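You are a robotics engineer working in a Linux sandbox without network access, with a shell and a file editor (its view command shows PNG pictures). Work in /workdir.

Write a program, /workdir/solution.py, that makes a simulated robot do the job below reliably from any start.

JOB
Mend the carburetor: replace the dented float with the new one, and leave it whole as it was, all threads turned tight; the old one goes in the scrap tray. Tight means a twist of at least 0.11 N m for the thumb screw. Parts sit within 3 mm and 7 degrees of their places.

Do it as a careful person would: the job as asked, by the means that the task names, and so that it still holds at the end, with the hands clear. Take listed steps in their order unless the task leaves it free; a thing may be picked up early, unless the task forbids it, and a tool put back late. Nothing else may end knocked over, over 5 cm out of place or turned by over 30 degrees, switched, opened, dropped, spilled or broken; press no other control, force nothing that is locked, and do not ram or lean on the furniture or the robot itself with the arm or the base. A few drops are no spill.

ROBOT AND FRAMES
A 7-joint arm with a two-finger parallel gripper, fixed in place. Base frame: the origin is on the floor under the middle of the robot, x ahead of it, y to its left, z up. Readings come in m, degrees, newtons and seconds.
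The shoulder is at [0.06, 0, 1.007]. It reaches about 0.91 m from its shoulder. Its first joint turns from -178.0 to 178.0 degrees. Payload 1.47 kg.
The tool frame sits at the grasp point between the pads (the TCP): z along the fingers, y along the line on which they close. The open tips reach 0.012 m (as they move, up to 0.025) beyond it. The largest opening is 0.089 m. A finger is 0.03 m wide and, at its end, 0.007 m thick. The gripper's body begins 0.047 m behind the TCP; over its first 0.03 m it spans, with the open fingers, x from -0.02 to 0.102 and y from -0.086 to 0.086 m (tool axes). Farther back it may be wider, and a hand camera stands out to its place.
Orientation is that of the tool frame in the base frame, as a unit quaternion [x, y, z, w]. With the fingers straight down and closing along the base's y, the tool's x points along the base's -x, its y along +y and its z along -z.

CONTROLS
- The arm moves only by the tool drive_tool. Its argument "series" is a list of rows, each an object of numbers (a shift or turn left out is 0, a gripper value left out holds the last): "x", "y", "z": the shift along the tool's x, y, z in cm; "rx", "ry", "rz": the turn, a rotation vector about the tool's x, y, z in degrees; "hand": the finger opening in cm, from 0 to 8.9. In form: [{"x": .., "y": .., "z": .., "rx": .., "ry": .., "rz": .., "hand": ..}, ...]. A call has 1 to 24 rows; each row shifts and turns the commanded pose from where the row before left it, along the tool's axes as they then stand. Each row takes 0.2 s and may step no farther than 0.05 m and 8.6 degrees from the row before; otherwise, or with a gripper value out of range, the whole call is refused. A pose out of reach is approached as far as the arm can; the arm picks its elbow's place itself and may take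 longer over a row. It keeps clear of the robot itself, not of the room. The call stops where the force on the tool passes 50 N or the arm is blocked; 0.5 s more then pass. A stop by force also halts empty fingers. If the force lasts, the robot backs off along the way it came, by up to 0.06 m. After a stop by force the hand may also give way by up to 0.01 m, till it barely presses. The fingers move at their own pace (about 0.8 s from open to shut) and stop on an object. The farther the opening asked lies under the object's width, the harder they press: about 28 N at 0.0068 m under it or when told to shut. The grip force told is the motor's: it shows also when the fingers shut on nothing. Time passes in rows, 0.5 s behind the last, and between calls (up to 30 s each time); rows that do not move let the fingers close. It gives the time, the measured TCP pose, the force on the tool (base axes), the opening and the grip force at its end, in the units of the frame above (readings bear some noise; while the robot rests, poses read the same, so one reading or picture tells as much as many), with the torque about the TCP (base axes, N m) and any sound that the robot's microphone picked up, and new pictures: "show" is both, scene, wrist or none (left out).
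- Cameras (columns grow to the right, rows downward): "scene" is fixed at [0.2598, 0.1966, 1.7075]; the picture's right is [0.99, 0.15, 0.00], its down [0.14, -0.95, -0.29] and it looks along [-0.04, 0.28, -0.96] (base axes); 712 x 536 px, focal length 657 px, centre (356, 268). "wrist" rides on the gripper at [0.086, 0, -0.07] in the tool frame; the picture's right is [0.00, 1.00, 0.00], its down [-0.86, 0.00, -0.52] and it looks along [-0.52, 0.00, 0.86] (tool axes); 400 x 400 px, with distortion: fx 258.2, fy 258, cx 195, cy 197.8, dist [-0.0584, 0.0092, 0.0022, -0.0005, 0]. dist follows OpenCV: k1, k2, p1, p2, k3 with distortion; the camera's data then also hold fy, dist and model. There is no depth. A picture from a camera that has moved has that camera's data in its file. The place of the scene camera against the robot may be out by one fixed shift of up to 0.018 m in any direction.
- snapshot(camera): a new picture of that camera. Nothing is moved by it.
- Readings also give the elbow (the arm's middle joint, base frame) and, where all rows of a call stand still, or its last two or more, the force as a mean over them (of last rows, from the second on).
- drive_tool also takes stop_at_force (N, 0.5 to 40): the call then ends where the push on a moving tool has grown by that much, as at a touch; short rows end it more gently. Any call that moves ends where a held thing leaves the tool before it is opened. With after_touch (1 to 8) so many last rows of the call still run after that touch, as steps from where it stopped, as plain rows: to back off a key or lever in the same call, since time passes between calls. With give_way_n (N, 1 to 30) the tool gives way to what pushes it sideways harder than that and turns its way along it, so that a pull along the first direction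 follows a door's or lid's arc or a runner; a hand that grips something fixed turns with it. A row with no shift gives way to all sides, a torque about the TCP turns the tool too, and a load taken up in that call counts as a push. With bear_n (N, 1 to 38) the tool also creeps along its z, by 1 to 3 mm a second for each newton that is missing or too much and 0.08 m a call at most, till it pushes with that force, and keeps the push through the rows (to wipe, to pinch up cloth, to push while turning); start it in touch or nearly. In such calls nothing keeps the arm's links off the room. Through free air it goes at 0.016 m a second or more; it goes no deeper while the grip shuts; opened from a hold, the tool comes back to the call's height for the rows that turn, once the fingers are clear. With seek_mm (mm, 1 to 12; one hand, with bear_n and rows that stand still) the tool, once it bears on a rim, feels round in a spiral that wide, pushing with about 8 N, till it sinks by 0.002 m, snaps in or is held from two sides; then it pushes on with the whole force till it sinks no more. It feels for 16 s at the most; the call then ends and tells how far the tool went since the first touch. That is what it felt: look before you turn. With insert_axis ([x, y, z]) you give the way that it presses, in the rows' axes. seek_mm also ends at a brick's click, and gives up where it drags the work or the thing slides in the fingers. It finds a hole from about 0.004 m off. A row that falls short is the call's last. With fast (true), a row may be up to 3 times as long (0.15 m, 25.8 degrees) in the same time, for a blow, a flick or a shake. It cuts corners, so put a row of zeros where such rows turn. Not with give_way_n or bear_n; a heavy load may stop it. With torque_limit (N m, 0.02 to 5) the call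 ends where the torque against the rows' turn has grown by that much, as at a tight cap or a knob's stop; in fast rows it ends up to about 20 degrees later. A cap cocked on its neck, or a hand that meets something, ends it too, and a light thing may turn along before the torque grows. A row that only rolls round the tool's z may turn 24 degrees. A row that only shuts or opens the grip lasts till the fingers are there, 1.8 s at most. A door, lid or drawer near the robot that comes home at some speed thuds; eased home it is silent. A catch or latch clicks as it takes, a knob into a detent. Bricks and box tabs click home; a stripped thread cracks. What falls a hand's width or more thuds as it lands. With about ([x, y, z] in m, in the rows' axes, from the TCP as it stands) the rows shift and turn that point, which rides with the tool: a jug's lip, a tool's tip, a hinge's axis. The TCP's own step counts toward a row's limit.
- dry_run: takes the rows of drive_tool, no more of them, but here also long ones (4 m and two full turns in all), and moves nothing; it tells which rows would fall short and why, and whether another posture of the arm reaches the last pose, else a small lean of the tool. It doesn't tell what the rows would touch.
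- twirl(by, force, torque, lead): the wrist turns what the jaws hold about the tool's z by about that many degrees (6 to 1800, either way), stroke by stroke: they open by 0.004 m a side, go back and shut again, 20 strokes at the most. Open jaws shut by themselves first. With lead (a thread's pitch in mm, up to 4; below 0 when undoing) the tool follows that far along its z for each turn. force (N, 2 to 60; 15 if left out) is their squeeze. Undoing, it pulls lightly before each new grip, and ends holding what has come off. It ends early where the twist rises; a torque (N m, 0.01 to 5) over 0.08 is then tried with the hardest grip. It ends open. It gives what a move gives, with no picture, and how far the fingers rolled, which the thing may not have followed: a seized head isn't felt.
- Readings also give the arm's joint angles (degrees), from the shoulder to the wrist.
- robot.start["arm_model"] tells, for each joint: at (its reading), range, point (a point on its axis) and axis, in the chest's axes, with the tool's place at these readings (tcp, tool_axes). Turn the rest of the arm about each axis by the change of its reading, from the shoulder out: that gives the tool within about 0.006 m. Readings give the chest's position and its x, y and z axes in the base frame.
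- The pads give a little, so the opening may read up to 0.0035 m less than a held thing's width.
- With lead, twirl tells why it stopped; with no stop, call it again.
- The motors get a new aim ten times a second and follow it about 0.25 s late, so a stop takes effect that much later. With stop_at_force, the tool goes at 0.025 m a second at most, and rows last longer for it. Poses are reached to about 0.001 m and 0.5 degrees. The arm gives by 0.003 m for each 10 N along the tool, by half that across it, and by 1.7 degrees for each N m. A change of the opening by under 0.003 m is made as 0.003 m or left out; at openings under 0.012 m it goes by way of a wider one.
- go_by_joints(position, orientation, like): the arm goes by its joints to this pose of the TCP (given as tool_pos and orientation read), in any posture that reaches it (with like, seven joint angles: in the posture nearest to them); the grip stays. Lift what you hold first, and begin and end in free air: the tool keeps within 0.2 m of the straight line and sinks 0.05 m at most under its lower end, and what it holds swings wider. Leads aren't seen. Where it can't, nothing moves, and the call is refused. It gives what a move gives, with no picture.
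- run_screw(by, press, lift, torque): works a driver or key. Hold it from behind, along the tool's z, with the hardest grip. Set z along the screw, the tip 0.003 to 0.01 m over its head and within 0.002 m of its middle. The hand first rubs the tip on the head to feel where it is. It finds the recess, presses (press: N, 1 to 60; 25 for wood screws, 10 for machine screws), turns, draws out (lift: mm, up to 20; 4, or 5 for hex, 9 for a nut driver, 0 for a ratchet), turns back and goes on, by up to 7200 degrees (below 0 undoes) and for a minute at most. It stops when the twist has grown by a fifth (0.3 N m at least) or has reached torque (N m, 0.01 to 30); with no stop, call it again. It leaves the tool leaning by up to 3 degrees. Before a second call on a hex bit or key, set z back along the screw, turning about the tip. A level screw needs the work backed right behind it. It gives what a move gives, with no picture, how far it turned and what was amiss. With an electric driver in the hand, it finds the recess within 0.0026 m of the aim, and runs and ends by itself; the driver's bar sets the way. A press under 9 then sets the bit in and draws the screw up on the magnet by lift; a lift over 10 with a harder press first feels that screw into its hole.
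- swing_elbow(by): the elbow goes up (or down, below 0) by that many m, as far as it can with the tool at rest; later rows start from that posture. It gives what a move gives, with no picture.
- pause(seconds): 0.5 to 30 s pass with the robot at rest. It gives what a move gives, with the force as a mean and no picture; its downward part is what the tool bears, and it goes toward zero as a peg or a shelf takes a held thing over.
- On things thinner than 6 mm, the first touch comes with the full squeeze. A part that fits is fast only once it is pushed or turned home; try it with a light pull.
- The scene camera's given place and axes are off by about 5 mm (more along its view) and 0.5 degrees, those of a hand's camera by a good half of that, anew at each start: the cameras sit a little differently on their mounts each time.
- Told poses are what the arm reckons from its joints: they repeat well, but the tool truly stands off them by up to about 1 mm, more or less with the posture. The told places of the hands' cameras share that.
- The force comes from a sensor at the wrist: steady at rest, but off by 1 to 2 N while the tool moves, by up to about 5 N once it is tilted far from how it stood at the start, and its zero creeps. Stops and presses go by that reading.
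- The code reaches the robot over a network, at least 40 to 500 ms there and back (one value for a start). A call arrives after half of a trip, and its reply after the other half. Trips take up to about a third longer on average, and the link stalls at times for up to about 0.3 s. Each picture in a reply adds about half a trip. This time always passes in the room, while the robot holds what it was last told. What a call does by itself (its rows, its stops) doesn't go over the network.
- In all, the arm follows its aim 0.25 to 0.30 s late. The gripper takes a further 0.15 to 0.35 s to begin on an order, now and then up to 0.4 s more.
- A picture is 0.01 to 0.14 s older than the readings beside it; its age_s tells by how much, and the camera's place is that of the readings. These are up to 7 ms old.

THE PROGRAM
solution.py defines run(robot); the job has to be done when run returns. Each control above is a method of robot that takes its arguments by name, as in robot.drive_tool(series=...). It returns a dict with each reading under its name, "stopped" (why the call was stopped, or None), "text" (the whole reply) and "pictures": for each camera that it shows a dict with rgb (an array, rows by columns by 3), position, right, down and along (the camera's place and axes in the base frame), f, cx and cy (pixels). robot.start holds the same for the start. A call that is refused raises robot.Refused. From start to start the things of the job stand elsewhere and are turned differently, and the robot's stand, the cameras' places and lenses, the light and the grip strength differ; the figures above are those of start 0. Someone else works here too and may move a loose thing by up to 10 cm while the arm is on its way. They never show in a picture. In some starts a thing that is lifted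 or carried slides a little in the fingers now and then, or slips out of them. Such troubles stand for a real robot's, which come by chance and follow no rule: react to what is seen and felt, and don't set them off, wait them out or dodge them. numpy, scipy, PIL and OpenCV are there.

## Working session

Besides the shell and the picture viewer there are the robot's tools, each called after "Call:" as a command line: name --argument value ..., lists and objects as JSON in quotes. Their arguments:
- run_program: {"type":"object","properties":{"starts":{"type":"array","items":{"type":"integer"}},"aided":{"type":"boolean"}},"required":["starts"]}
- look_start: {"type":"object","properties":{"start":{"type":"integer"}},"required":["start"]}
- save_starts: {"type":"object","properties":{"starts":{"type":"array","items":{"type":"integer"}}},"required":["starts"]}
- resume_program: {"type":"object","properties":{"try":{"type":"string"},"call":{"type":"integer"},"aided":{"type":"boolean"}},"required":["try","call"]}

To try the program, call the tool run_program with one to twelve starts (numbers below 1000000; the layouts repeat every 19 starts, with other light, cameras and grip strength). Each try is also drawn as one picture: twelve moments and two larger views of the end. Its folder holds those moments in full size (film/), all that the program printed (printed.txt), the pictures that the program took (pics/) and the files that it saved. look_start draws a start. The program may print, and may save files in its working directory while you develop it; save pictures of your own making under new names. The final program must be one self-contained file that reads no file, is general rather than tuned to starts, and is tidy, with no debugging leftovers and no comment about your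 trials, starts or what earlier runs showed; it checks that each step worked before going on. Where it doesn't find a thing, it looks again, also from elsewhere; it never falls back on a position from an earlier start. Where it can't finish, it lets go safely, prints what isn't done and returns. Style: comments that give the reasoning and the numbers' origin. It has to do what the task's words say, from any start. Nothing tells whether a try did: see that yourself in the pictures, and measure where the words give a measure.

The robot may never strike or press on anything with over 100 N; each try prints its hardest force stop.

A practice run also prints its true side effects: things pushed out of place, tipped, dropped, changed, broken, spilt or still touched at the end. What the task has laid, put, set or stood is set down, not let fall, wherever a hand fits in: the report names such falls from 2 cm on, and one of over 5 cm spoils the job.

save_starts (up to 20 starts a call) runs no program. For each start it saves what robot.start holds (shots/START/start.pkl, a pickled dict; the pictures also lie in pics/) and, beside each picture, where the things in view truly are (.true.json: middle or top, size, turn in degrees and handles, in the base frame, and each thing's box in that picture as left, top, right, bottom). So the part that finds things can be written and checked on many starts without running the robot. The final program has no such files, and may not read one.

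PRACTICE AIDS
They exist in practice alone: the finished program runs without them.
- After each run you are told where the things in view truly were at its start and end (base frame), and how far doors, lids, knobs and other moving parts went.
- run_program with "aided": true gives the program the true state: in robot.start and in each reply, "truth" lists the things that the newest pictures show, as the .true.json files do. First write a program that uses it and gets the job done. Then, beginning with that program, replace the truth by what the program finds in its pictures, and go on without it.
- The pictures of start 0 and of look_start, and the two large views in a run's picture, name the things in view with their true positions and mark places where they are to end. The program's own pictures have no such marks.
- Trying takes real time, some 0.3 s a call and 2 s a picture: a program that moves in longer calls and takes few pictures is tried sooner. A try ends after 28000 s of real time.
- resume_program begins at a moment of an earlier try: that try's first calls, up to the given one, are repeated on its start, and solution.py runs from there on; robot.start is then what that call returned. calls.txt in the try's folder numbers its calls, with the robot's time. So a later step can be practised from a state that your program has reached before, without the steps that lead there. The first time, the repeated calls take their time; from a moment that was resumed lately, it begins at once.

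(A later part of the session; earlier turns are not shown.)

```bash
cd /workdir; cat src/30_vision.py
```

```text
# --------------------------------------------------------------------------
# Pictures
# --------------------------------------------------------------------------

def tint(r, g, b):
    """How far a colour's hue lies from the bench's; its grain stays under 0.1."""
    return np.hypot(2 * np.log((r + 0.1) / (g + 0.1)), np.log((g + 0.1) / (b + 0.1)))


def brownness(r, g, b):
    """Dark and a little redder than the bench, but neither as red as a screw nor as yellow as the bowl's shadows."""
    red, yellow = np.log((r + 0.03) / (g + 0.03)), np.log((g + 0.03) / (b + 0.03))
    return np.prod(np.clip([1.6 * (1 - g), 0.6 + 8 * red, 3 - 8 * red, 2.2 - 3.2 * yellow], 0, 1), axis=0)


# Colour measures on channels divided by the bench's colour, which cancels lamp and colour cast. Each is scaled
# so that it steps by about 1 from the bench to the material that it stands for.
CUES = {
    "red": lambda r, g, b: 2.3 * (r - g) / (r + g + 0.3),
    "yellow": lambda r, g, b: 2.5 * (g - b) / (g + b + 0.3),
    # Polished brass is yellow, but white where it mirrors the lamp.
    "brass": lambda r, g, b: np.clip(2.6 * np.maximum(g - b, -0.1) / (g + b + 0.3) + 2.0 * np.maximum(g - 1.7, 0), 0, 1),
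    "brown": brownness,
    "pale": lambda r, g, b: np.clip(6.0 * (b - r) / (b + r + 0.5), -0.2, 1.2),
    "olive": lambda r, g, b: 18.0 * (g - r) / (r + g + 0.3),
    "dark": lambda r, g, b: -2.0 * np.sqrt(g),
    "light": lambda r, g, b: 3.0 * g,
    # The block is of a lighter wood than the bench; the lightness of other colours must not count.
    "pine": lambda r, g, b: 3.0 * np.minimum(g, 1 + 1 / (1 + (7 * tint(r, g, b)) ** 4) * (g - 1)),
}


def camera_pose(picture):
    u, _, vt = np.linalg.svd(np.column_stack([picture["right"], picture["down"], picture["along"]]))
    return frame(u @ vt, picture["position"])


def bench_colour(pictures):
    """The bench is the commonest warm colour: brighter than the shadows, with red > green > blue."""
    rgb = np.vstack([cv2.blur(p["rgb"], (5, 5))[::4, ::4].reshape(-1, 3) for p in pictures]).astype(float) + 1
    chroma = np.log(rgb[:, :2] / rgb[:, 1:])
    warm = (chroma[:, 0] > 0.12) & (chroma[:, 0] < 0.5) & (chroma[:, 1] > 0.2) & (chroma[:, 1] < 0.8)
    warm &= rgb[:, 1] > 30
    return np.median(rgb[warm] if warm.sum() > 100 else rgb, axis=0)


class View:
    """A picture with its camera's pose and, for the hand's camera, the tool's pose and the fingers that hide things."""

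    def __init__(self, picture, wood, camera, tool=None, opening=0.0):
        self.rgb, self.wood, self.camera, self.tool, self.opening = picture["rgb"], wood, camera, tool, opening
        self.focal = np.array([picture["f"], picture.get("fy", picture["f"])])
        self.centre = np.array([picture["cx"], picture["cy"]])
        self.distortion = np.array(picture.get("dist", np.zeros(5)), float)
        self.eye = camera[:3, 3]
        self.cues = {}

    @cached_property
    def channels(self):
        return cv2.GaussianBlur(self.rgb.astype(np.float32), (0, 0), 0.7) / self.wood.astype(np.float32)

    @cached_property
    def fingers(self):
        if self.tool is None:
            return []
        return [Solid(place(self.tool, b)) for b in hand_boxes(self.opening)[:8]]

    def cue(self, name):
        if name not in self.cues:
            r, g, b = cv2.split(self.channels)
            self.cues[name] = (np.dstack([2.5 * np.sqrt(g), 0.7 * CUES["olive"](r, g, b), CUES["yellow"](r, g, b)])
                               if name == "any" else CUES[name](r, g, b))
        return self.cues[name]

    def project(self, points):
        local = (points - self.eye) @ self.camera[:3, :3]
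        depth = np.maximum(local[..., 2], 0.005)
        x, y = np.clip(local[..., 0] / depth, -1.5, 1.5), np.clip(local[..., 1] / depth, -1.5, 1.5)
        k1, k2, p1, p2, k3 = self.distortion
        r2 = x * x + y * y
        gain = 1 + r2 * (k1 + r2 * (k2 + r2 * k3))
        return np.stack([x * gain + 2 * p1 * x * y + p2 * (r2 + 2 * x * x),
                         y * gain + p1 * (r2 + 2 * y * y) + 2 * p2 * x * y], -1) * self.focal + self.centre

    def local_rays(self, pixels):
        matrix = np.array([[self.focal[0], 0, self.centre[0]], [0, self.focal[1], self.centre[1]], [0, 0, 1]])
        flat = cv2.undistortPoints(np.asarray(pixels, float).reshape(-1, 1, 2), matrix, self.distortion)
        return np.c_[flat.reshape(-1, 2), np.ones(len(flat))]

    def on_level(self, pixels, z):
        rays = self.local_rays(pixels) @ self.camera[:3, :3].T
        return self.eye + rays * ((z - self.eye[2]) / np.minimum(rays[:, 2], -1e-3))[:, None]

    def shows(self, points, blockers=()):
        """Which points lie in the picture, clear of its border, of the fingers and of other things."""
        height, width = self.rgb.shape[:2]
        uv = self.project(points)
        # The palm covers the lowest twentieth of the hand camera's picture.
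        low = height - 4 if self.tool is None else 0.93 * height
        good = (uv[:, 0] > 3) & (uv[:, 0] < width - 4) & (uv[:, 1] > 3) & (uv[:, 1] < low)
        for solid in itertools.chain(self.fingers, blockers):
            good &= ~solid.hides(self.eye, points, 1.0 * MM)
        return good

    def read(self, image, uv):
        uv = uv.astype(np.float32)
        return cv2.remap(image, uv[..., 0], uv[..., 1], cv2.INTER_LINEAR, borderMode=cv2.BORDER_REPLICATE)

    def blobs(self, cue, level=0.5):
        """Middle pixel and pixel count of each patch of a cue."""
        mask = cv2.morphologyEx((cv2.GaussianBlur(self.cue(cue), (0, 0), 1.0) > level).astype(np.uint8),
                                cv2.MORPH_OPEN, np.ones((3, 3)))
        _, _, stats, middles = cv2.connectedComponentsWithStats(mask)
        return list(zip(middles[1:], stats[1:, cv2.CC_STAT_AREA]))

    def colours(self, shape, T, blockers=()):
        """How much of a shape's colour shows at the visible ones of some points well inside it."""
        inner = place(T, shape.inner)
        amounts = self.read(self.cue(shape.cue), self.project(inner)[None])[0]
        return np.clip(amounts, 0, 1)[self.shows(inner, blockers)]

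    def pixel_size(self, point):
        return max((point - self.eye) @ self.camera[:3, 2], 0.01) / self.focal[0]


# --------------------------------------------------------------------------
# Fitting a shape to the edges in pictures
# --------------------------------------------------------------------------

# `support` is the share of the shape's visible edges that the pictures confirm, `seen` the share that is visible,
# `colour` how much of the shape's colour shows inside them.
Fit = namedtuple("Fit", "pose support seen colour")

# How far a fit may move a pose: along three axes (m), then about them (rad).
LYING = np.array([0.02, 0.02, 1e-5, 1e-4, 1e-4, 0.5])
LEVEL = np.array([0.02, 0.02, 0.01, 1e-4, 1e-4, 0.5])
LOOSE = np.array([0.02, 0.02, 0.01, 0.3, 0.3, 0.5])
# Between flat pads a part slides down and turns about the closing line (tool axes). One picture can hardly tell a
# shift along the tool's x from one along its z, so x is held to what was measured before the fingers closed.
PINCHED = np.array([0.0003, 0.0005, 0.005, 0.003, 0.1, 0.003])


def along_curve(points, pixels):
    """Points every 3 pixels along a closed curve, with the unit normals on its right side in the picture."""
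    step = np.roll(pixels, -1, axis=0) - pixels
    length = np.linalg.norm(step, axis=1) + 1e-9
    end = np.cumsum(length)
    count = int(np.clip(end[-1] / 3, 12, 160))
    at = (np.arange(count) + 0.5) * end[-1] / count
    k = np.searchsorted(end, at)
    share = 1 - (end[k] - at) / length[k]
    samples = points[k] + share[:, None] * (np.roll(points, -1, axis=0)[k] - points[k])
    area = np.sum(pixels[:, 0] * step[:, 1] - pixels[:, 1] * step[:, 0])
    return samples, np.sign(area) * np.c_[step[k, 1], -step[k, 0]] / length[k, None]


def visible_edges(shape, T, view, blockers):
    """For each cue, the visible edge points and their outward normals; also the count before the fingers hid any."""
    curves, eye = [], place(inverse(T), view.eye)
    for solid in shape.solids:
        if solid.cue:
            points = place(T, solid.points)
            pixels = view.project(points)
            hull = cv2.convexHull(pixels.astype(np.float32), returnPoints=False).ravel()
            if len(hull) > 2:
                curves.append((*along_curve(points[hull], pixels[hull]), solid.cue, solid))
    for rim, cue in shape.rims:
        if eye[2] > rim[0, 2]:
            curves.append((*along_curve(place(T, rim), view.project(place(T, rim))), cue, None))
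    edges, total = [], 0
    for points, normals, cue, owner in curves:
        local, keep = place(inverse(T), points), np.ones(len(points), bool)
        for solid in shape.solids:
            if owner is None:
                keep &= ~solid.hides(eye, local, -0.5 * MM)
            elif solid is not owner:
                # Against a body of the same colour a silhouette shows no edge, so the sight line is prolonged.
                behind = solid.cue == cue or solid.cue is None
                keep &= ~solid.hides(eye, eye + 2 * (local - eye) if behind else local, 0.3 * MM)
        total += keep.sum()
        keep &= view.shows(points, blockers)
        if keep.any():
            edges.append((points[keep], normals[keep], cue))
    return edges, total


def find_edges(view, cue, pixels, normals, reach):
    """Offset along each normal to the best edge nearby, and whether it is strong enough to count."""
    steps = np.arange(-reach - 1, reach + 1.01, 0.5)
    profile = view.read(view.cue(cue), pixels[:, None] + steps[None, :, None] * normals[:, None])
    fall = profile[:, :-4] - profile[:, 4:]
    fall = np.linalg.norm(fall, axis=2) if cue == "any" else fall
    steps = steps[2:-2]
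    peak = (fall[:, 1:-1] >= fall[:, :-2]) & (fall[:, 1:-1] >= fall[:, 2:])
    # Past a clear step more contrast says little, so nearness decides among strong edges.
    merit = peak * np.sqrt(np.clip(fall[:, 1:-1], 0, 1)) * np.exp(-0.5 * (steps[1:-1] / reach) ** 2)
    k, rows = merit.argmax(axis=1) + 1, np.arange(len(pixels))
    before, top, after = fall[rows, k - 1], fall[rows, k], fall[rows, k + 1]
    fine = 0.25 * (after - before) / np.maximum(2 * top - before - after, 1e-6)
    return steps[k] + np.clip(fine, -0.25, 0.25), (top > 0.15) & peak[rows, k - 1]


def colour_seen(shape, T, views, blockers=()):
    amounts = np.concatenate([view.colours(shape, T, blockers) for view in views])
    return amounts.sum() / max(len(amounts), 1)


def fit(shape, T, views, freedom=LYING, axes=np.eye(3), reaches=(8, 6, 4, 3, 2.5), blockers=()):
    """Moves the pose T until the shape's edges lie on the pictures' edges, seeking ever fewer pixels away."""
    moved = np.zeros(6)
    for reach in (*reaches, None):
        rows, offsets, strong, total = [], [], [], 0
        for view in views:
            edges, count = visible_edges(shape, T, view, blockers)
            total += count
            for points, normals, cue in edges:
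                pixels = view.project(points)
                offset, good = find_edges(view, cue, pixels, normals, reach or 2.5)
                slope = np.stack([((view.project(points + 1e-5 * a) - pixels) * normals).sum(axis=1) / 1e-5
                                  for a in np.eye(3)], axis=1)
                rows.append(np.c_[slope @ axes, np.cross(points - T[:3, 3], slope) @ axes])
                offsets.append(offset)
                strong.append(good)
        if not rows:
            return Fit(T, 0.0, 0.0, 0.0)
        rows, offsets, strong = np.vstack(rows), np.concatenate(offsets), np.concatenate(strong)
        if reach is None:
            met = strong & (np.abs(offsets) < 1.2)
            return Fit(T, met.mean(), len(met) / total, colour_seen(shape, T, views, blockers))
        # Robust least squares, in units of the freedom, which also pulls gently back to the first guess.
        rows, step = rows * freedom, np.zeros(6)
        for scale in reach * np.array([1.0, 0.5, 0.3, 0.2]):
            weight = strong / (1 + ((offsets - rows @ step) / scale) ** 2)
            step = np.linalg.solve((rows.T * weight) @ rows + 2 * np.eye(6), rows.T @ (weight * offsets) - 2 * moved)
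        moved += step
        step *= freedom
        T = frame(turn_matrix(axes @ step[3:]) @ T[:3, :3], T[:3, 3] + axes @ step[:3])


def candidates(shape, view, level, up, count=3):
    """Rough poses of a shape lying on a level with its direction `up` upwards, where its outline matches its colour."""
    rest = shape.stood(turned_up(up), level)
    points = place(rest, shape.points)
    height = points[:, 2].max() if shape.rims else points[:, 2].mean()
    if view.eye[2] < height + 0.03:
        return []
    # The picture is redrawn as a map of that height, 400 cells wide and as fine as the picture in its middle.
    middle = view.on_level([view.centre], height)[0]
    cell = max(view.pixel_size(middle), np.ptp(points, axis=0).max() / 60)
    steps = (np.arange(400) - 199.5) * cell
    ground = middle + np.dstack([*np.meshgrid(steps, steps), np.zeros((400, 400))])
    uv = view.project(ground)
    chart = view.read(view.cue(shape.cue), uv)
    inside = np.kron(view.shows(ground[4::8, 4::8].reshape(-1, 3)).reshape(50, 50), np.ones((8, 8)))

    half = int(np.hypot(*points[:, :2].T).max() / cell) + 6
    turns = shape.turns if abs(up[2]) > 0.9 else 1
    yaws = np.arange(0, 360 / turns, 15)
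    matches = []
    for yaw in yaws:
        stamp = np.zeros((2 * half + 1,) * 2, np.float32)
        for solid in shape.solids:
            corners = place(pose(yaw=yaw) @ rest, solid.points)[:, :2] / cell + half
            cv2.fillConvexPoly(stamp, cv2.convexHull(np.round(corners).astype(np.int32)), 1.0)
        around = cv2.dilate(stamp, np.ones((9, 9))) - stamp
        # Inside against each side of the surroundings alone, so that the corner of a larger thing does not match.
        across = place(pose(yaw=-yaw), np.dstack([*np.meshgrid(*[np.arange(-half, half + 1)] * 2), 0 * stamp]))
        sides = [around * (sign * across[..., axis] > 0) for axis in (0, 1) for sign in (1, -1)]
        mean = [cv2.filter2D(chart, -1, (k / k.sum()).astype(np.float32)) for k in [stamp] + sides]
        matches.append(mean[0] - 0.5 * (np.max(mean[1:], axis=0) + np.mean(mean[1:], axis=0)))
    matches = np.array(matches) * inside
    best, found = matches.max(axis=0), []
    for _ in range(count):
        row, column = np.unravel_index(best.argmax(), best.shape)
        if best[row, column] < 0.2:
            break
        cv2.circle(best, (int(column), int(row)), half, 0.0, -1)
        # The outline alone hardly tells how a small thing is turned, so other turns are offered too.
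        yaw = yaws[matches[:, row, column].argmax()]
        found += [pose(*ground[row, column, :2], yaw=yaw + more) @ rest
                  for more in (range(0, 360, 30) if turns == 1 else [0])]
    return found


def calibrate(views):
    """The correction to the hand camera's told pose that makes matching spots in the views meet in space."""
    sift = cv2.SIFT_create(contrastThreshold=0.01)
    spots = []
    for view in views:
        grey = cv2.cvtColor(view.rgb, cv2.COLOR_RGB2GRAY)
        # The fingers travel with the camera; they fill the picture's lower corners.
        mask = np.full(grey.shape, 255, np.uint8)
        height, width = grey.shape
        mask[int(0.55 * height):, :int(0.3 * width)] = mask[int(0.55 * height):, int(0.7 * width):] = 0
        keys, words = sift.detectAndCompute(grey, mask)
        if len(keys) > 10:
            # SIFT doubles the picture first and so tells places a quarter pixel too far right and down.
            spots.append((view, view.local_rays(np.array([k.pt for k in keys]) - 0.25), words))
    pairs = [(a.camera, b.camera, rays_a[best.queryIdx], rays_b[best.trainIdx])
             for (a, rays_a, words_a), (b, rays_b, words_b) in itertools.combinations(spots, 2)
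             if np.linalg.norm(a.eye - b.eye) > 0.02
             for best, second in cv2.BFMatcher().knnMatch(words_a, words_b, k=2)
             if best.distance < 0.75 * second.distance]
    if len(pairs) < 100:
        raise Trouble("the pictures are too plain to calibrate the hand camera")

    def meet(correction, cameras_a, cameras_b, rays_a, rays_b):
        """Miss between the two sight lines in pixels, the shorter and longer one's length, their angle's cosine."""
        lines = []
        for cameras, rays in ((cameras_a, rays_a), (cameras_b, rays_b)):
            way = np.einsum("nij,nj->ni", cameras[:, :3, :3], rays @ turn_matrix(correction[3:]).T)
            lines += [cameras[:, :3, 3] + cameras[:, :3, :3] @ correction[:3],
                      way / np.linalg.norm(way, axis=1)[:, None]]
        p, a, q, b = lines
        cos, on_a, on_b = (a * b).sum(axis=1), ((q - p) * a).sum(axis=1), ((q - p) * b).sum(axis=1)
        sin2 = np.maximum(1 - cos ** 2, 1e-9)
        s, t = (on_a - cos * on_b) / sin2, (cos * on_a - on_b) / sin2
        miss = ((q - p) * np.cross(a, b)).sum(axis=1) / np.sqrt(sin2) / np.hypot(s, t) * views[0].focal[0]
        return miss, np.minimum(s, t), np.maximum(s, t), cos

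    columns = [np.array(c) for c in zip(*pairs)]
    correction = np.zeros(6)
    miss, near, far, cos = meet(correction, *columns)
    # A camera that is off by under 1 cm misses by under 15 pixels; near-parallel lines tell nothing.
    columns = [c[(np.abs(miss) < 15) & (near > 0.05) & (far < 0.6) & (cos < 0.995)] for c in columns]
    for scale in (2.0, 0.7, 0.4):
        correction = least_squares(lambda c: meet(c, *columns)[0], correction, loss="cauchy", f_scale=scale,
                                   x_scale=0.001).x
    return frame(turn_matrix(correction[3:]), correction[:3])
```

```bash
cd /workdir; cat src/40_arm.py src/50_room.py
```

```text
# --------------------------------------------------------------------------
# The arm
# --------------------------------------------------------------------------

# The hand camera in the tool frame, from the robot's data sheet.
CAMERA_AT, CAMERA_LOOKS = np.array([0.086, 0.0, -0.07]), np.array([-0.517, 0.0, 0.856])
WIDE_OPEN = 0.088
# The last joint ends 175 degrees to either side of "camera away from the robot"; this leaves it a reserve.
MAX_TWIST = 155.0


def camera_side(tool):
    """The bearing towards which the camera stands; taken from the closing line, so that a tilt does not change it."""
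    return bearing(tool[:3, 1]) + 90.0


def looking_at(point, side, tilt, distance):
    """The tool pose that has a point in the middle of the hand camera's picture."""
    tool = hand_down(point, side, tilt)
    return shifted(tool, -tool[:3, :3] @ (CAMERA_AT + distance * CAMERA_LOOKS))


class Arm:
    """Moves the tool to poses in the base frame, and takes pictures."""

    def __init__(self, robot):
        self.robot, start = robot, robot.start
        self.shoulder = start["chest position"] + np.array(start["arm_model"]["point"][0]) @ start["chest axes"]
        self.wood, self.correction = {}, np.eye(4)
        self.held_width = None
        self.note(start)

    def note(self, reply, aim=None):
        """Takes in a reply. `aim` is the commanded pose, from which the next rows count."""
        self.reply, self.opening, self.force = reply, reply["grip_width"], np.array(reply["contact_force"])
        self.tool = frame(Rotation.from_quat(reply["orientation"]).as_matrix(), reply["tool_pos"])
        # Each move ends about 0.5 mm off its aim, at random. Counting from the measured pose would add that error
        # to the next move's, so the measurement only nudges the reckoned aim.
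        self.aim = self.tool if aim is None or reply["stopped"] else between(aim, self.tool, 0.25)
        # The pads give by up to 3.5 mm; an opening far below that means that they hold nothing.
        if self.held_width and ("left the tool" in (reply["stopped"] or "") or self.opening < self.held_width - 6 * MM):
            self.held_width = None
            raise Dropped("it slipped out of the fingers")

    def azimuth(self, point):
        return bearing(point - self.shoulder)

    def twist(self, tool):
        """How far the camera is turned from the side facing away from the robot: about the last joint's angle."""
        return wrap(camera_side(tool) - self.azimuth(tool[:3, 3]))

    def path(self, start, goal, step=0.04):
        """Poses along a straight line, at most 8 degrees apart, turning the way that spares the last joint."""
        swing = (self.twist(goal) - self.twist(start)
                 + wrap(self.azimuth(goal[:3, 3]) - self.azimuth(start[:3, 3])))
        unswung = frame(pose(yaw=-swing)[:3, :3] @ goal[:3, :3], goal[:3, 3])
        length, angle = apart(start, unswung)
        count = int(max(length / step, (abs(swing) + angle) / 8.0)) + 1
        poses = [(between(start, unswung, k / count), swing * k / count) for k in range(1, count + 1)]
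        return [frame(pose(yaw=yaw)[:3, :3] @ T[:3, :3], T[:3, 3]) for T, yaw in poses]

    def rows(self, poses):
        steps = [inverse(a) @ b for a, b in zip([self.aim] + poses, poses)]
        return [dict(zip(("x", "y", "z", "rx", "ry", "rz"),
                         np.r_[100 * step[:3, 3], np.degrees(turn_vector(step[:3, :3]))].tolist())) for step in steps]

    def follow(self, poses, opening=None, **options):
        """Drives through the poses, a row for each. Returns whether a touch (stop_at_force) ended the move."""
        for first in range(0, len(poses), 24):
            part = poses[first:first + 24]
            rows = self.rows(part)
            if opening is not None:
                rows[0]["hand"] = float(100 * opening)
            self.note(self.robot.drive_tool(series=rows, **options), part[-1])
            if "as much as was asked" in (self.reply["stopped"] or ""):
                return True
            # A row that falls short ends the call without a word, so the arrival is checked.
            length, angle = apart(self.tool, part[-1])
            if self.reply["stopped"] or length > 6 * MM or angle > 3:
                self.aim = self.tool
                raise Trouble("the arm did not arrive: " + (self.reply["stopped"] or "out of reach"))
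        return False

    def move(self, goal, step=0.04, opening=None):
        self.follow(self.path(self.aim, goal, step), opening)

    def feel(self, goal, force=4.0, creep=0.0):
        """Moves at 20 mm/s, the last `creep` metres at 6 mm/s, and stops at a touch; returns whether there was one.

        A stop comes 0.25 s late and the arm gives 0.3 mm per newton, so these speeds add about 17 and 5 N."""
        length = apart(self.aim, goal)[0]
        slow_from = between(self.aim, goal, 1 - min(creep / (length + 1e-9), 1.0))
        poses = self.path(self.aim, slow_from, 4 * MM) if length > creep else []
        poses += self.path(slow_from, goal, 1.2 * MM) if creep else []
        return self.follow(poses, stop_at_force=force)

    def seek(self, radius):
        """Feels round on a rim, pushing lightly, until the held part sinks in."""
        self.note(self.robot.drive_tool(series=[{"x": 0.0}] * 2, bear_n=8, seek_mm=radius / MM))

    def open(self, opening):
        self.held_width = None
        if abs(opening - self.opening) > 2 * MM:
            self.note(self.robot.drive_tool(series=[{"hand": float(100 * opening)}]), self.aim)

    def shut(self):
        self.note(self.robot.drive_tool(series=[{"hand": 0.0}]), self.aim)

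    def twirl(self, turns, pitch, **options):
        """Turns what the fingers hold along its thread. Returns the turns made and why it stopped early, if it did."""
        self.held_width = None
        self.note(self.robot.twirl(by=360.0 * turns, lead=float(np.sign(turns) * pitch / MM), force=30, **options))
        return self.reply["fingers rolled"] / 360.0, self.reply["stopped"] or ""

    def raise_elbow(self):
        """The elbow drifts sideways in the course of many moves, which uses up the wrist's range."""
        self.note(self.robot.swing_elbow(by=0.2), self.aim)

    def unfold(self, goal):
        """Goes by the joints into the plain posture: elbow up, the arm in one plane, the last joint mid-range."""
        like = [self.azimuth(goal[:3, 3]), -10.0, 0.0, 90.0, 0.0, 95.0, -self.twist(goal)]
        self.note(self.robot.go_by_joints(position=goal[:3, 3].tolist(), like=np.array(like).tolist(),
                                          orientation=Rotation.from_matrix(goal[:3, :3]).as_quat().tolist()))

    def picture(self, camera="wrist"):
        return self.robot.snapshot(camera=camera)["pictures"][camera]

    def view_of(self, picture, camera="wrist", tool=None):
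        wood = self.wood[camera] if camera in self.wood else bench_colour([picture])
        if camera == "scene":
            return View(picture, wood, camera_pose(picture))
        return View(picture, wood, camera_pose(picture) @ self.correction, self.tool if tool is None else tool,
                    self.opening)

    def look(self, camera="wrist"):
        return self.view_of(self.picture(camera), camera)
# --------------------------------------------------------------------------
# Room for the hand
# --------------------------------------------------------------------------

class Thing:
    """A shape, the pose in which it was last seen, and whether it is believed to be there still."""

    def __init__(self, shape, T=None):
        self.shape, self.pose, self.known = shape, T, T is not None
        self.tight = False

    def solids(self):
        return [Solid(place(self.pose, solid.points)) for solid in self.shape.solids]

    def middle(self):
        points = place(self.pose, self.shape.points)
        return (points.min(axis=0) + points.max(axis=0)) / 2


def surface(corners, spacing):
    """Points on the faces of a box."""
    low, high = corners.min(axis=0), corners.max(axis=0)
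    grid = np.array(np.meshgrid(*[np.linspace(a, b, int((b - a) / spacing) + 2) for a, b in zip(low, high)]))
    points = grid.reshape(3, -1).T
    return points[(np.isclose(points, low) | np.isclose(points, high)).any(axis=1)]


@lru_cache(maxsize=None)
def hand_points(millimetres, fingers_only=False):
    """Points on the hand at an opening. Its upper parts, whose sizes are less well known, are taken 6 mm larger."""
    points = []
    for k, corners in enumerate(hand_boxes(millimetres * MM)):
        if k in (0, 1, 4, 5):
            points.append(surface(corners, 3.5 * MM))
        elif not fingers_only:
            grown = corners + 6 * MM * np.sign(corners - corners.mean(axis=0)) * (1, 1, k >= 8)
            points.append(surface(grown, 8 * MM))
    return np.vstack(points)


@lru_cache(maxsize=None)
def part_points(shape):
    return np.vstack([surface(solid.points, 4 * MM) if len(solid.points) == 8 else np.vstack(
        [(solid.points - solid.points.mean(axis=0)) * (share, share, 1) + solid.points.mean(axis=0)
         for share in (1.0, 0.8, 0.6, 0.4, 0.2)]) for solid in shape.solids])


# A grip is the tool's pose in the part's frame, the part's width there, and how much it is disliked.
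Grip = namedtuple("Grip", "tool width cost")


@lru_cache(maxsize=None)
def grips(shape):
    """All ways to pinch a shape, 15 degrees apart, in which the fingers meet it with their pads alone."""
    found = []
    for (middle, line, width), sign, angle in itertools.product(shape.pinches, (1, -1), range(0, 360, 15)):
        closing = sign * line
        along = turn_matrix(np.radians(angle) * closing) @ np.roll(line, 1)
        axes = np.column_stack([np.cross(closing, along), closing, along])
        fingers = np.vstack([hand_points(int(width) + gap, True) for gap in (3, 12)])
        # The tips reach `depth` mm past the pinch's middle, which lies `aside` mm off the pads' middle.
        for depth, aside in itertools.product((8, 5), (0, -3, 3, -8, 8)):
            tool = frame(axes, np.array(middle) * MM - axes @ (aside * MM, 0, fingertip_reach(width * MM) - depth * MM))
            points = place(tool, fingers)
            if min(solid.distance(points).min() for solid in shape.solids) > 0.5 * MM:
                found.append(Grip(tool, width * MM, 2.0 * (8 - depth) + 3.0 * abs(aside)))
    return found


class Bench:
    """A map of the bench around the carburetor, in the carburetor's frame: what is bare, and how high things stand."""

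    HALF, CELL, SIDE = 0.5, 1 * MM, 0.335
    # What the carburetor has below its top face: base plate with bolts, throttle lever, fuel inlet.
    FITTINGS = [box(-85, 85, -36, 92, -115, -100), box(-88, -59, 12, 52, -115, -40), box(10, 30, -92, -59, -115, -10)]
    # The body in convex pieces that leave the bowl and its notches open; they hide things from the camera.
    BULK = [box(-59, 59, -59, 59, -45, -31.5), box(-59, 59, 1, 59, -45, -1), box(-59, 59, -59, -52.7, -45, -1),
            box(-59, -41, -59, 59, -45, -7), box(41, 59, -59, 59, -45, -7), box(-45, 45, 10, 50, -115, -45)]

    def __init__(self, carburetor, views):
        self.frame, self.z = carburetor, carburetor[2, 3] + BENCH_Z
        self.local = inverse(carburetor)
        self.bulk = [Solid(place(carburetor, corners)) for corners in self.BULK]
        size = int(2 * self.HALF / self.CELL)

        # The bench's colour on a 4 mm grid: the median over the views that show each place.
        steps = (np.arange(size // 4) * 4 + 2) * self.CELL - self.HALF
        x, y = np.meshgrid(steps, steps)
        ground = place(carburetor, np.dstack([x, y, np.full_like(x, BENCH_Z)]))
        colours = []
        for view in views:
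            hidden = ~view.shows(ground.reshape(-1, 3), self.bulk).reshape(x.shape)
            colours.append(np.ma.array(view.read(cv2.blur(view.channels, (3, 3)), view.project(ground)),
                                       mask=np.dstack([hidden] * 3)))
        colour = np.ma.median(np.ma.array(colours), axis=0)
        r, g, b = np.moveaxis(colour.filled(0.0), 2, 0)

        # The floor is only a little less red than the bench, so the front edge is found as a long straight step
        # in redness: over 0.04 there, under 0.02 along the grain.
        redness = np.ma.log((colour[..., 0] + 0.1) / (colour[..., 1] + 0.1))[:, np.abs(steps) < 0.25]
        step = np.ma.median(redness[3:] - redness[:-3], axis=1).filled(1.0)
        front = steps[1:-2][(step > 0.032) & (steps[1:-2] < -0.1)].max(initial=-self.HALF)
        bare = (tint(r, g, b) < 0.3) & (g > 0.2) & (y > front + 0.005)
        bare = cv2.morphologyEx(bare.astype(np.uint8), cv2.MORPH_CLOSE, np.ones((3, 3)))
        self.bare = cv2.resize(bare, (size, size), interpolation=cv2.INTER_NEAREST)

        self.fixed = np.full((size, size), self.z, np.float32)
        # A large white patch behind the carburetor is the leaflet on its stand, 0.27 m tall. It leans away, rising
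        # less than 4 mm for each mm behind its foot.
        paper = ((b > 1.35 * r) & (g > 0.9) & (y > 0.1)).astype(np.uint8)
        for contour in cv2.findContours(paper, cv2.RETR_EXTERNAL, cv2.CHAIN_APPROX_SIMPLE)[0]:
            if cv2.contourArea(contour) * (4 * self.CELL) ** 2 > 0.003:
                self.stamp(self.fixed, at_height_all(ground[contour[:, 0, 1], contour[:, 0, 0]], self.z + 0.27), 10)
        np.minimum(self.fixed, self.z + 4 * self.CELL * np.cumsum(self.fixed > self.z + 0.1, axis=0), out=self.fixed)
        # Whatever stands beyond the work area's sides (the ignition leads do) is taken to be 0.15 m tall.
        self.fixed[(self.bare == 0) & (np.abs(np.arange(size) * self.CELL - self.HALF) > self.SIDE)] = self.z + 0.15
        for corners in self.FITTINGS + [BODY.solids[0].points]:
            self.stamp(self.fixed, place(carburetor, corners), 3)
        for dowel in BODY.solids[1:]:
            self.stamp(self.fixed, place(carburetor, dowel.points), 1)
        # The bowl, less 1 mm all round; its floor is 30.5 mm down.
        cv2.fillPoly(self.fixed, [self.cells(place(carburetor, box(-38.4, 38.4, -50.4, -1, 0, 0)[[0, 2, 6, 4]]))],
                     float(carburetor[2, 3] - 30.5 * MM))
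        self.furnish([])

    def cells(self, points):
        cells = np.round((place(self.local, points)[:, :2] + self.HALF) / self.CELL)
        return np.clip(cells, 0, 2 * self.HALF / self.CELL - 1).astype(np.int32)

    def stamp(self, heights, points, margin):
        """Raises the map to the points' top over their outline, widened by `margin` cells."""
        hull = cv2.convexHull(self.cells(points))
        low, high = np.maximum(hull.min(axis=(0, 1)) - margin, 0), hull.max(axis=(0, 1)) + margin + 1
        patch = heights[low[1]:high[1], low[0]:high[0]]
        mask = np.zeros(patch.shape, np.uint8)
        cv2.fillConvexPoly(mask, hull - low, 1)
        cv2.polylines(mask, [hull - low], True, 1, 2 * margin)
        np.maximum(patch, points[:, 2].max(), out=patch, where=mask > 0)

    def furnish(self, things):
        self.heights = self.fixed.copy()
        for thing in things:
            if thing.shape is TRAY:
                rim = place(thing.pose, outline(63, 48, 9, 28))
                self.stamp(self.heights, at_height_all(rim, self.z + TRAY_FLOOR), 0)
                for ends in zip(rim, np.roll(rim, 1, axis=0)):
                    self.stamp(self.heights, np.array(ends), 5)
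            else:
                for solid in thing.shape.solids:
                    self.stamp(self.heights, place(thing.pose, solid.points), 2)
        # Fast moves have no fine force stop. They keep 10 mm from all sides, since the arm cuts corners, and stay
        # over the tallest loose thing (37 mm) everywhere, since somebody may have moved it.
        self.padded = np.maximum(cv2.dilate(self.heights, np.ones((21, 21))), self.z + 37 * MM)

    def clearance(self, points, fast=False):
        """How far the points could be lowered before one meets something; below 0 they are in something."""
        column, row = self.cells(points).T
        return (points[:, 2] - (self.padded if fast else self.heights)[row, column]).min()

    def shun(self, point, radius):
        cv2.circle(self.bare, self.cells(point[None])[0].tolist(), int(radius / self.CELL), 0, -1)

    def free_spots(self, half_size, count=6):
        """Bare places for a thing, best first: with room for the hand around it, but not far from the carburetor."""
        free = (self.bare > 0) & (self.heights < self.z + 1 * MM)
        room = cv2.distanceTransform(np.pad(free, 1).astype(np.uint8), cv2.DIST_C, 3)[1:-1:5, 1:-1:5] * self.CELL
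        x, y = np.meshgrid(*[np.arange(len(room)) * 5 * self.CELL - self.HALF] * 2)
        # Up to 45 mm of room all round is worth having: an open finger needs that much. The arm's links pass
        # over what lies behind the carburetor, and the leaflet stands there, so the front is preferred.
        cost = np.hypot(x, y) + 0.3 * np.maximum(y, 0) - 4 * np.minimum(room - half_size, 0.045)
        cost[(room < half_size + 6 * MM) | (np.abs(x) > self.SIDE - half_size - 0.02)] = np.inf
        spots = []
        while len(spots) < count and np.isfinite(cost.min()):
            at = np.unravel_index(cost.argmin(), cost.shape)
            spots.append(place(self.frame, (x[at], y[at], BENCH_Z)))
            cost[np.hypot(x - x[at], y - y[at]) < 0.05] = np.inf
        return spots
```

```bash
cd /workdir; cat src/60_finding.py
```

```text
# --------------------------------------------------------------------------
# Finding things
# --------------------------------------------------------------------------

def spot_carburetor(view):
    """The carburetor's rough pose from its two red screws, or None.

    Their heads are 100 mm apart, which gives the distance. That puts the small ones drawn on the leaflet far
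    below any bench."""
    fits = []
    for (a, area_a), (b, area_b) in itertools.permutations(view.blobs("red"), 2):
        rays = view.on_level([a, b], view.eye[2] - 1.0) - view.eye
        heads = view.eye + rays * 0.1 / np.linalg.norm(rays[0] - rays[1])
        discs = np.array([area_a, area_b]) * view.pixel_size(heads.mean(axis=0)) ** 2 / (np.pi * 0.01 ** 2)
        if 0.6 < heads[0, 2] < 1.1 and 0.5 < discs.min() and discs.max() < 2.2:
            T = pose(*heads.mean(axis=0), yaw=bearing(heads[0] - heads[1])) @ pose(0, 40 * MM, -22 * MM)
            fits.append(fit(HORN, T, [view], np.array([0.01, 0.01, 0.01, 1e-4, 1e-4, 0.1]), reaches=(4, 3, 2.5)))
    best = max(fits, key=merit, default=None)
    return best.pose if best and merit(best) > 0.45 else None


def merit(found):
    """A fit's support, discounted where less than half of the thing is in sight or its colour is missing."""
    return found.support * min(2 * found.seen, 1.0) * min(4 * found.colour, 1.0)


class Workplace:
    """What is known of the bench and of the things on it, and the looks that keep this up to date."""

    # Below this merit a fit is taken to have missed its thing; true fits reach 0.6 to 1, false ones 0.2 to 0.4.
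    FOUND = 0.5

    def __init__(self, arm):
        self.arm, self.bench = arm, None
        self.body, self.horn, self.block, self.tray = Thing(BODY), Thing(HORN), Thing(BLOCK), Thing(TRAY)
        self.baffle, self.old_float, self.new_float = Thing(BAFFLE), Thing(OLD_FLOAT), Thing(NEW_FLOAT)
        self.screws = [Thing(SCREW), Thing(SCREW)]
        self.things = [self.horn, self.block, self.tray, self.baffle, self.old_float, self.new_float] + self.screws
        # The thing in the fingers, and its pose in the tool frame.
        self.held, self.in_hand = None, None

    def find_carburetor(self):
        """Brings the hand over the carburetor and returns its rough pose."""
        arm, pictures = self.arm, self.arm.robot.start["pictures"]
        scene = arm.view_of(pictures["scene"], "scene")
        seen = [spot_carburetor(view) for view in (scene, arm.view_of(pictures["wrist"]))]
        points = [T[:3, 3] for T in seen if T is not None]
        # Failing that, the hand looks where the fixed camera looks, and to either side of it.
        watched = scene.on_level([scene.centre], arm.shoulder[2] - 0.2)[0]
        points += [place(pose(*arm.shoulder, yaw=arm.azimuth(watched) + turn), (0.42, 0, -0.17))
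                   for turn in (0, -25, 25, -50)]
        arm.move(at_height(arm.aim, max(arm.aim[2, 3], points[0][2] + 0.3)), opening=WIDE_OPEN)
        for _ in range(len(points)):
            point = points.pop(0)
            arm.unfold(looking_at(point, arm.azimuth(point), 20, 0.4))
            T = spot_carburetor(arm.look())
            if T is not None:
                return T
            # The arm may have been in the fixed camera's way before.
            T = spot_carburetor(arm.look("scene"))
            if T is not None and np.linalg.norm(T[:3, 3] - point) > 0.05:
                points.insert(0, T[:3, 3])
        raise Trouble("the carburetor was not found")

    def survey(self):
        """Looks at the carburetor from all sides: that calibrates the hand camera, places the parts, maps the bench."""
        arm = self.arm
        rough = self.find_carburetor()
        middle, shots = place(rough, (0, 0, 15 * MM)), []
        # Twist, tilt and distance. The hand stays 50 mm over the throat and short of the leaflet.
        for twist, tilt, distance in [(0, 25, 0.35), (0, 0, 0.23), (70, 0, 0.2), (70, 25, 0.25), (135, 10, 0.21),
                                      (0, 25, 0.23), (-70, 25, 0.2), (-70, 0, 0.25), (-135, 10, 0.21)]:
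            arm.move(looking_at(middle, arm.azimuth(middle) + twist, tilt, distance))
            shots.append((arm.picture(), "wrist", arm.tool))
        arm.wood["wrist"] = bench_colour([shot[0] for shot in shots])
        arm.correction = calibrate([arm.view_of(*shot) for shot in shots])
        views = [arm.view_of(*shot) for shot in shots]

        heads = [Solid(place(rough, cylinder(10, 6, 24, *hole))) for hole in SCREW_HOLES]
        found = fit(HORN, rough, views[1:], LEVEL, reaches=(12, 8, 6, 4, 3, 2.5), blockers=heads)
        if merit(found) < self.FOUND:
            raise Trouble("the carburetor does not look as it should")
        self.body.pose = self.horn.pose = found.pose
        self.body.known = self.horn.known = True
        self.bench = Bench(found.pose, views)
        for screw, hole in zip(self.screws, SCREW_HOLES):
            screw.pose = found.pose @ pose(*np.array(hole) * MM, SCREW_TIGHT_Z)
            screw.known = True
        # These only need rough places for now; each is looked at closely when its turn comes.
        for thing in (self.tray, self.block, self.new_float):
            fits = self.search(thing, views[0], self.bench.z, thing.shape.ups[:1])
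            if fits and merit(fits[0]) > 0.35:
                thing.pose = fits[0].pose

    def others(self, *apart_from):
        return [t for t in self.things if t.pose is not None and t is not self.held and t not in apart_from]

    def blockers(self, thing):
        """What can hide a thing. The tray is too low and open for that."""
        solids = [solid for other in self.others(thing, self.tray) if other.known for solid in other.solids()]
        if self.held not in (None, thing):
            solids += Thing(self.held.shape, self.arm.tool @ self.in_hand).solids()
        return solids + ([] if thing is self.body else self.bench.bulk)

    def clearance(self, tool):
        """How far the hand, with what it holds, could sink from a pose and still be free to move fast."""
        points = hand_points(int(round(self.arm.opening / (4 * MM))) * 4)
        if self.held:
            points = np.vstack([points, place(self.in_hand, part_points(self.held.shape))])
        return self.bench.clearance(place(tool, points), fast=True)

    def above(self, tool, margin=0.015):
        """The pose, raised as far as it takes to be clear of everything."""
        self.bench.furnish(self.others())
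        return shifted(tool, max(margin - self.clearance(tool), 0.0) * UP)

    def travel(self, goal):
        """Goes to a pose in free air: straight where that is clear, else up, across and down."""
        arm = self.arm
        self.bench.furnish(self.others())

        def lack(start, end):
            return 0.012 - min(self.clearance(T) for T in arm.path(start, end, 0.012))

        legs = [goal]
        if lack(arm.aim, goal) > 2 * MM:
            level = max(arm.aim[2, 3], goal[2, 3])
            level += max(lack(at_height(arm.aim, level), at_height(goal, level)), 0.0)
            legs = [at_height(arm.aim, level), at_height(goal, level), goal]
        for leg in legs:
            if max(apart(arm.aim, leg)[0] / MM, apart(arm.aim, leg)[1]) > 1:
                arm.move(leg, step=0.025 if self.held else 0.04)

    def look_at(self, point, twist=0, tilt=25, distance=0.2):
        """A view of a point, from as near that distance as there is room."""
        self.bench.furnish(self.others())
        for farther in np.arange(0, 0.25, 0.02):
            tool = looking_at(point, self.arm.azimuth(point) + twist, 0 if self.held else tilt, distance + farther)
            if self.clearance(tool) > 0.015:
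                break
        self.travel(self.above(tool))
        return self.arm.look()

    def refit(self, thing, views, freedom=LYING):
        """Updates a thing's pose from views of the place where it should be; returns whether it is there."""
        found = fit(thing.shape, thing.pose, views, freedom, blockers=self.blockers(thing))
        thing.known = merit(found) > self.FOUND
        if thing.known:
            thing.pose = found.pose
        return thing.known

    def confirm(self, thing, view):
        """Makes sure from one close view that nobody has moved a thing.

        This view shares the arm's error in this posture, but is surer of nothing else than the earlier views from
        several sides were; so the pose is moved halfway."""
        found = fit(thing.shape, thing.pose, [view], reaches=(5, 4, 3, 2.5), blockers=self.blockers(thing))
        if merit(found) < 0.3 or apart(found.pose, thing.pose)[0] > 4 * MM:
            thing.known = False
            raise Trouble(f"the {thing.shape.name} is not where it was")
        if merit(found) > 0.6:
            halfway = between(thing.pose, found.pose, 0.5)
            thing.pose = frame(thing.pose[:3, :3], halfway[:3, 3]) if thing.shape is SCREW else halfway

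    def search(self, thing, view, level, ups, count=3):
        """Fits of a thing anywhere in a view, best first, but for those that are some other thing's picture."""
        blockers = self.blockers(thing)
        # The screws look like each other, and pieces of the air horn and the tray like a brass float.
        alike = (HORN, TRAY) if thing is self.new_float else (thing.shape,)
        taken = [solid for other in self.others(thing) if other.known and other.shape in alike
                 for solid in other.solids()]

        def mistaken(T):
            sight = view.eye + 2 * (T[None, :3, 3] - view.eye)
            return any(solid.hides(view.eye, sight, 1 * MM)[0] for solid in taken)

        fits = [fit(thing.shape, T, [view], reaches=(6, 4, 2.5), blockers=blockers)
                for up in ups for T in candidates(thing.shape, view, level, up, count) if not mistaken(T)]
        return sorted((found for found in fits if not mistaken(found.pose)), key=merit, reverse=True)

    def recognise(self, thing, point, views):
        """The best pose of a thing near a point, whichever way up and at whatever height it lies, or None."""
        shape, blockers, eye = thing.shape, self.blockers(thing), views[0].eye
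        ways = list(shape.ups) + ([Z] if shape is SCREW else [])
        fits = []
        for up in ways:
            level = point[2] - np.ptp(place(turned_up(up), shape.points)[:, 2]) / 2
            for rough in self.search(thing, views[0], max(level, self.bench.z), [up], 2)[:2]:
                # One view gives the sight line to it; the others tell how far along that line it is.
                ray = rough.pose[:3, 3] - eye
                lifts = self.bench.z + np.arange(0, 0.15, 0.006) - shape.bottom(rough.pose)
                tries = [shifted(rough.pose, ray * lift / ray[2]) for lift in lifts]
                T = max(tries, key=lambda T: colour_seen(shape, T, views))
                for start in (T, tries[0]):
                    fits.append(fit(shape, start, views, LEVEL, blockers=blockers))
        best = max(fits, key=merit, default=None)
        if best is None:
            return None
        best = self.refine(thing, best.pose, views)
        return best.pose if merit(best) > self.FOUND else None

    def refine(self, thing, T, views):
        """Fits a thing's height too, and its lean where the pictures clearly ask for that."""
        shape, blockers = thing.shape, self.blockers(thing)
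        level = fit(shape, T, views, LEVEL, blockers=blockers)
        leaning = fit(shape, level.pose, views, LOOSE, blockers=blockers)
        if merit(leaning) > merit(level) + 0.1 and apart(leaning.pose, level.pose)[1] > 3:
            return leaning
        if abs(shape.bottom(level.pose) - self.bench.z) < 2.5 * MM:
            return fit(shape, shape.stood(level.pose, self.bench.z), views, blockers=blockers)
        return level

    def hints(self, thing):
        """Points at which a thing may be: where it was last, then what views of the whole bench suggest."""
        if thing.pose is not None:
            yield thing.middle()
        last = self.bench.frame[:3, 3] if thing.pose is None else thing.pose[:3, 3]
        looks = [(last, 0, 28)] + [(place(self.bench.frame, (x, y, 0)), twist, tilt) for x, y, twist, tilt in [
            (0.17, -0.05, 0, 28), (-0.17, -0.05, 0, 28), (0, 0.05, 0, 10), (0.1, -0.08, 130, 0), (-0.1, -0.08, -130, 0)]]
        for point, twist, tilt in looks:
            view = self.look_at(np.r_[point[:2], self.bench.z], twist, tilt, 0.38)
            levels = [self.bench.z] + ([] if thing in (self.tray, self.block) else [self.bench.frame[2, 3] - 0.01])
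            fits = sorted((f for level in levels for f in self.search(thing, view, level, thing.shape.ups[:2])),
                          key=merit, reverse=True)
            offered = []
            for found in fits:
                pixel = view.project(found.pose[:3, 3])
                if merit(found) > 0.35 and len(offered) < 2 and all(np.linalg.norm(pixel - p) > 15 for p in offered):
                    offered.append(pixel)
                    yield Thing(thing.shape, found.pose).middle()

    def locate(self, thing):
        """Finds out where a thing is and how it lies, looking farther afield until it is found."""
        thing.known = False
        distance = 0.19 + np.ptp(thing.shape.points, axis=0).max() / 2
        for point in self.hints(thing):
            views = [self.look_at(point, 0, 25, distance)]
            level = max(point[2] - 0.01, self.bench.z)
            glimpse = self.search(thing, views[0], level, thing.shape.ups[:2], 2)
            if not glimpse or merit(glimpse[0]) < 0.3:
                continue
            point = Thing(thing.shape, glimpse[0].pose).middle()
            views += [self.look_at(point, twist, 5, distance) for twist in (75, -75)]
            T = self.recognise(thing, point, views)
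            if T is not None:
                thing.pose, thing.known = T, True
                return
        raise Lost(f"the {thing.shape.name} was not found")
```

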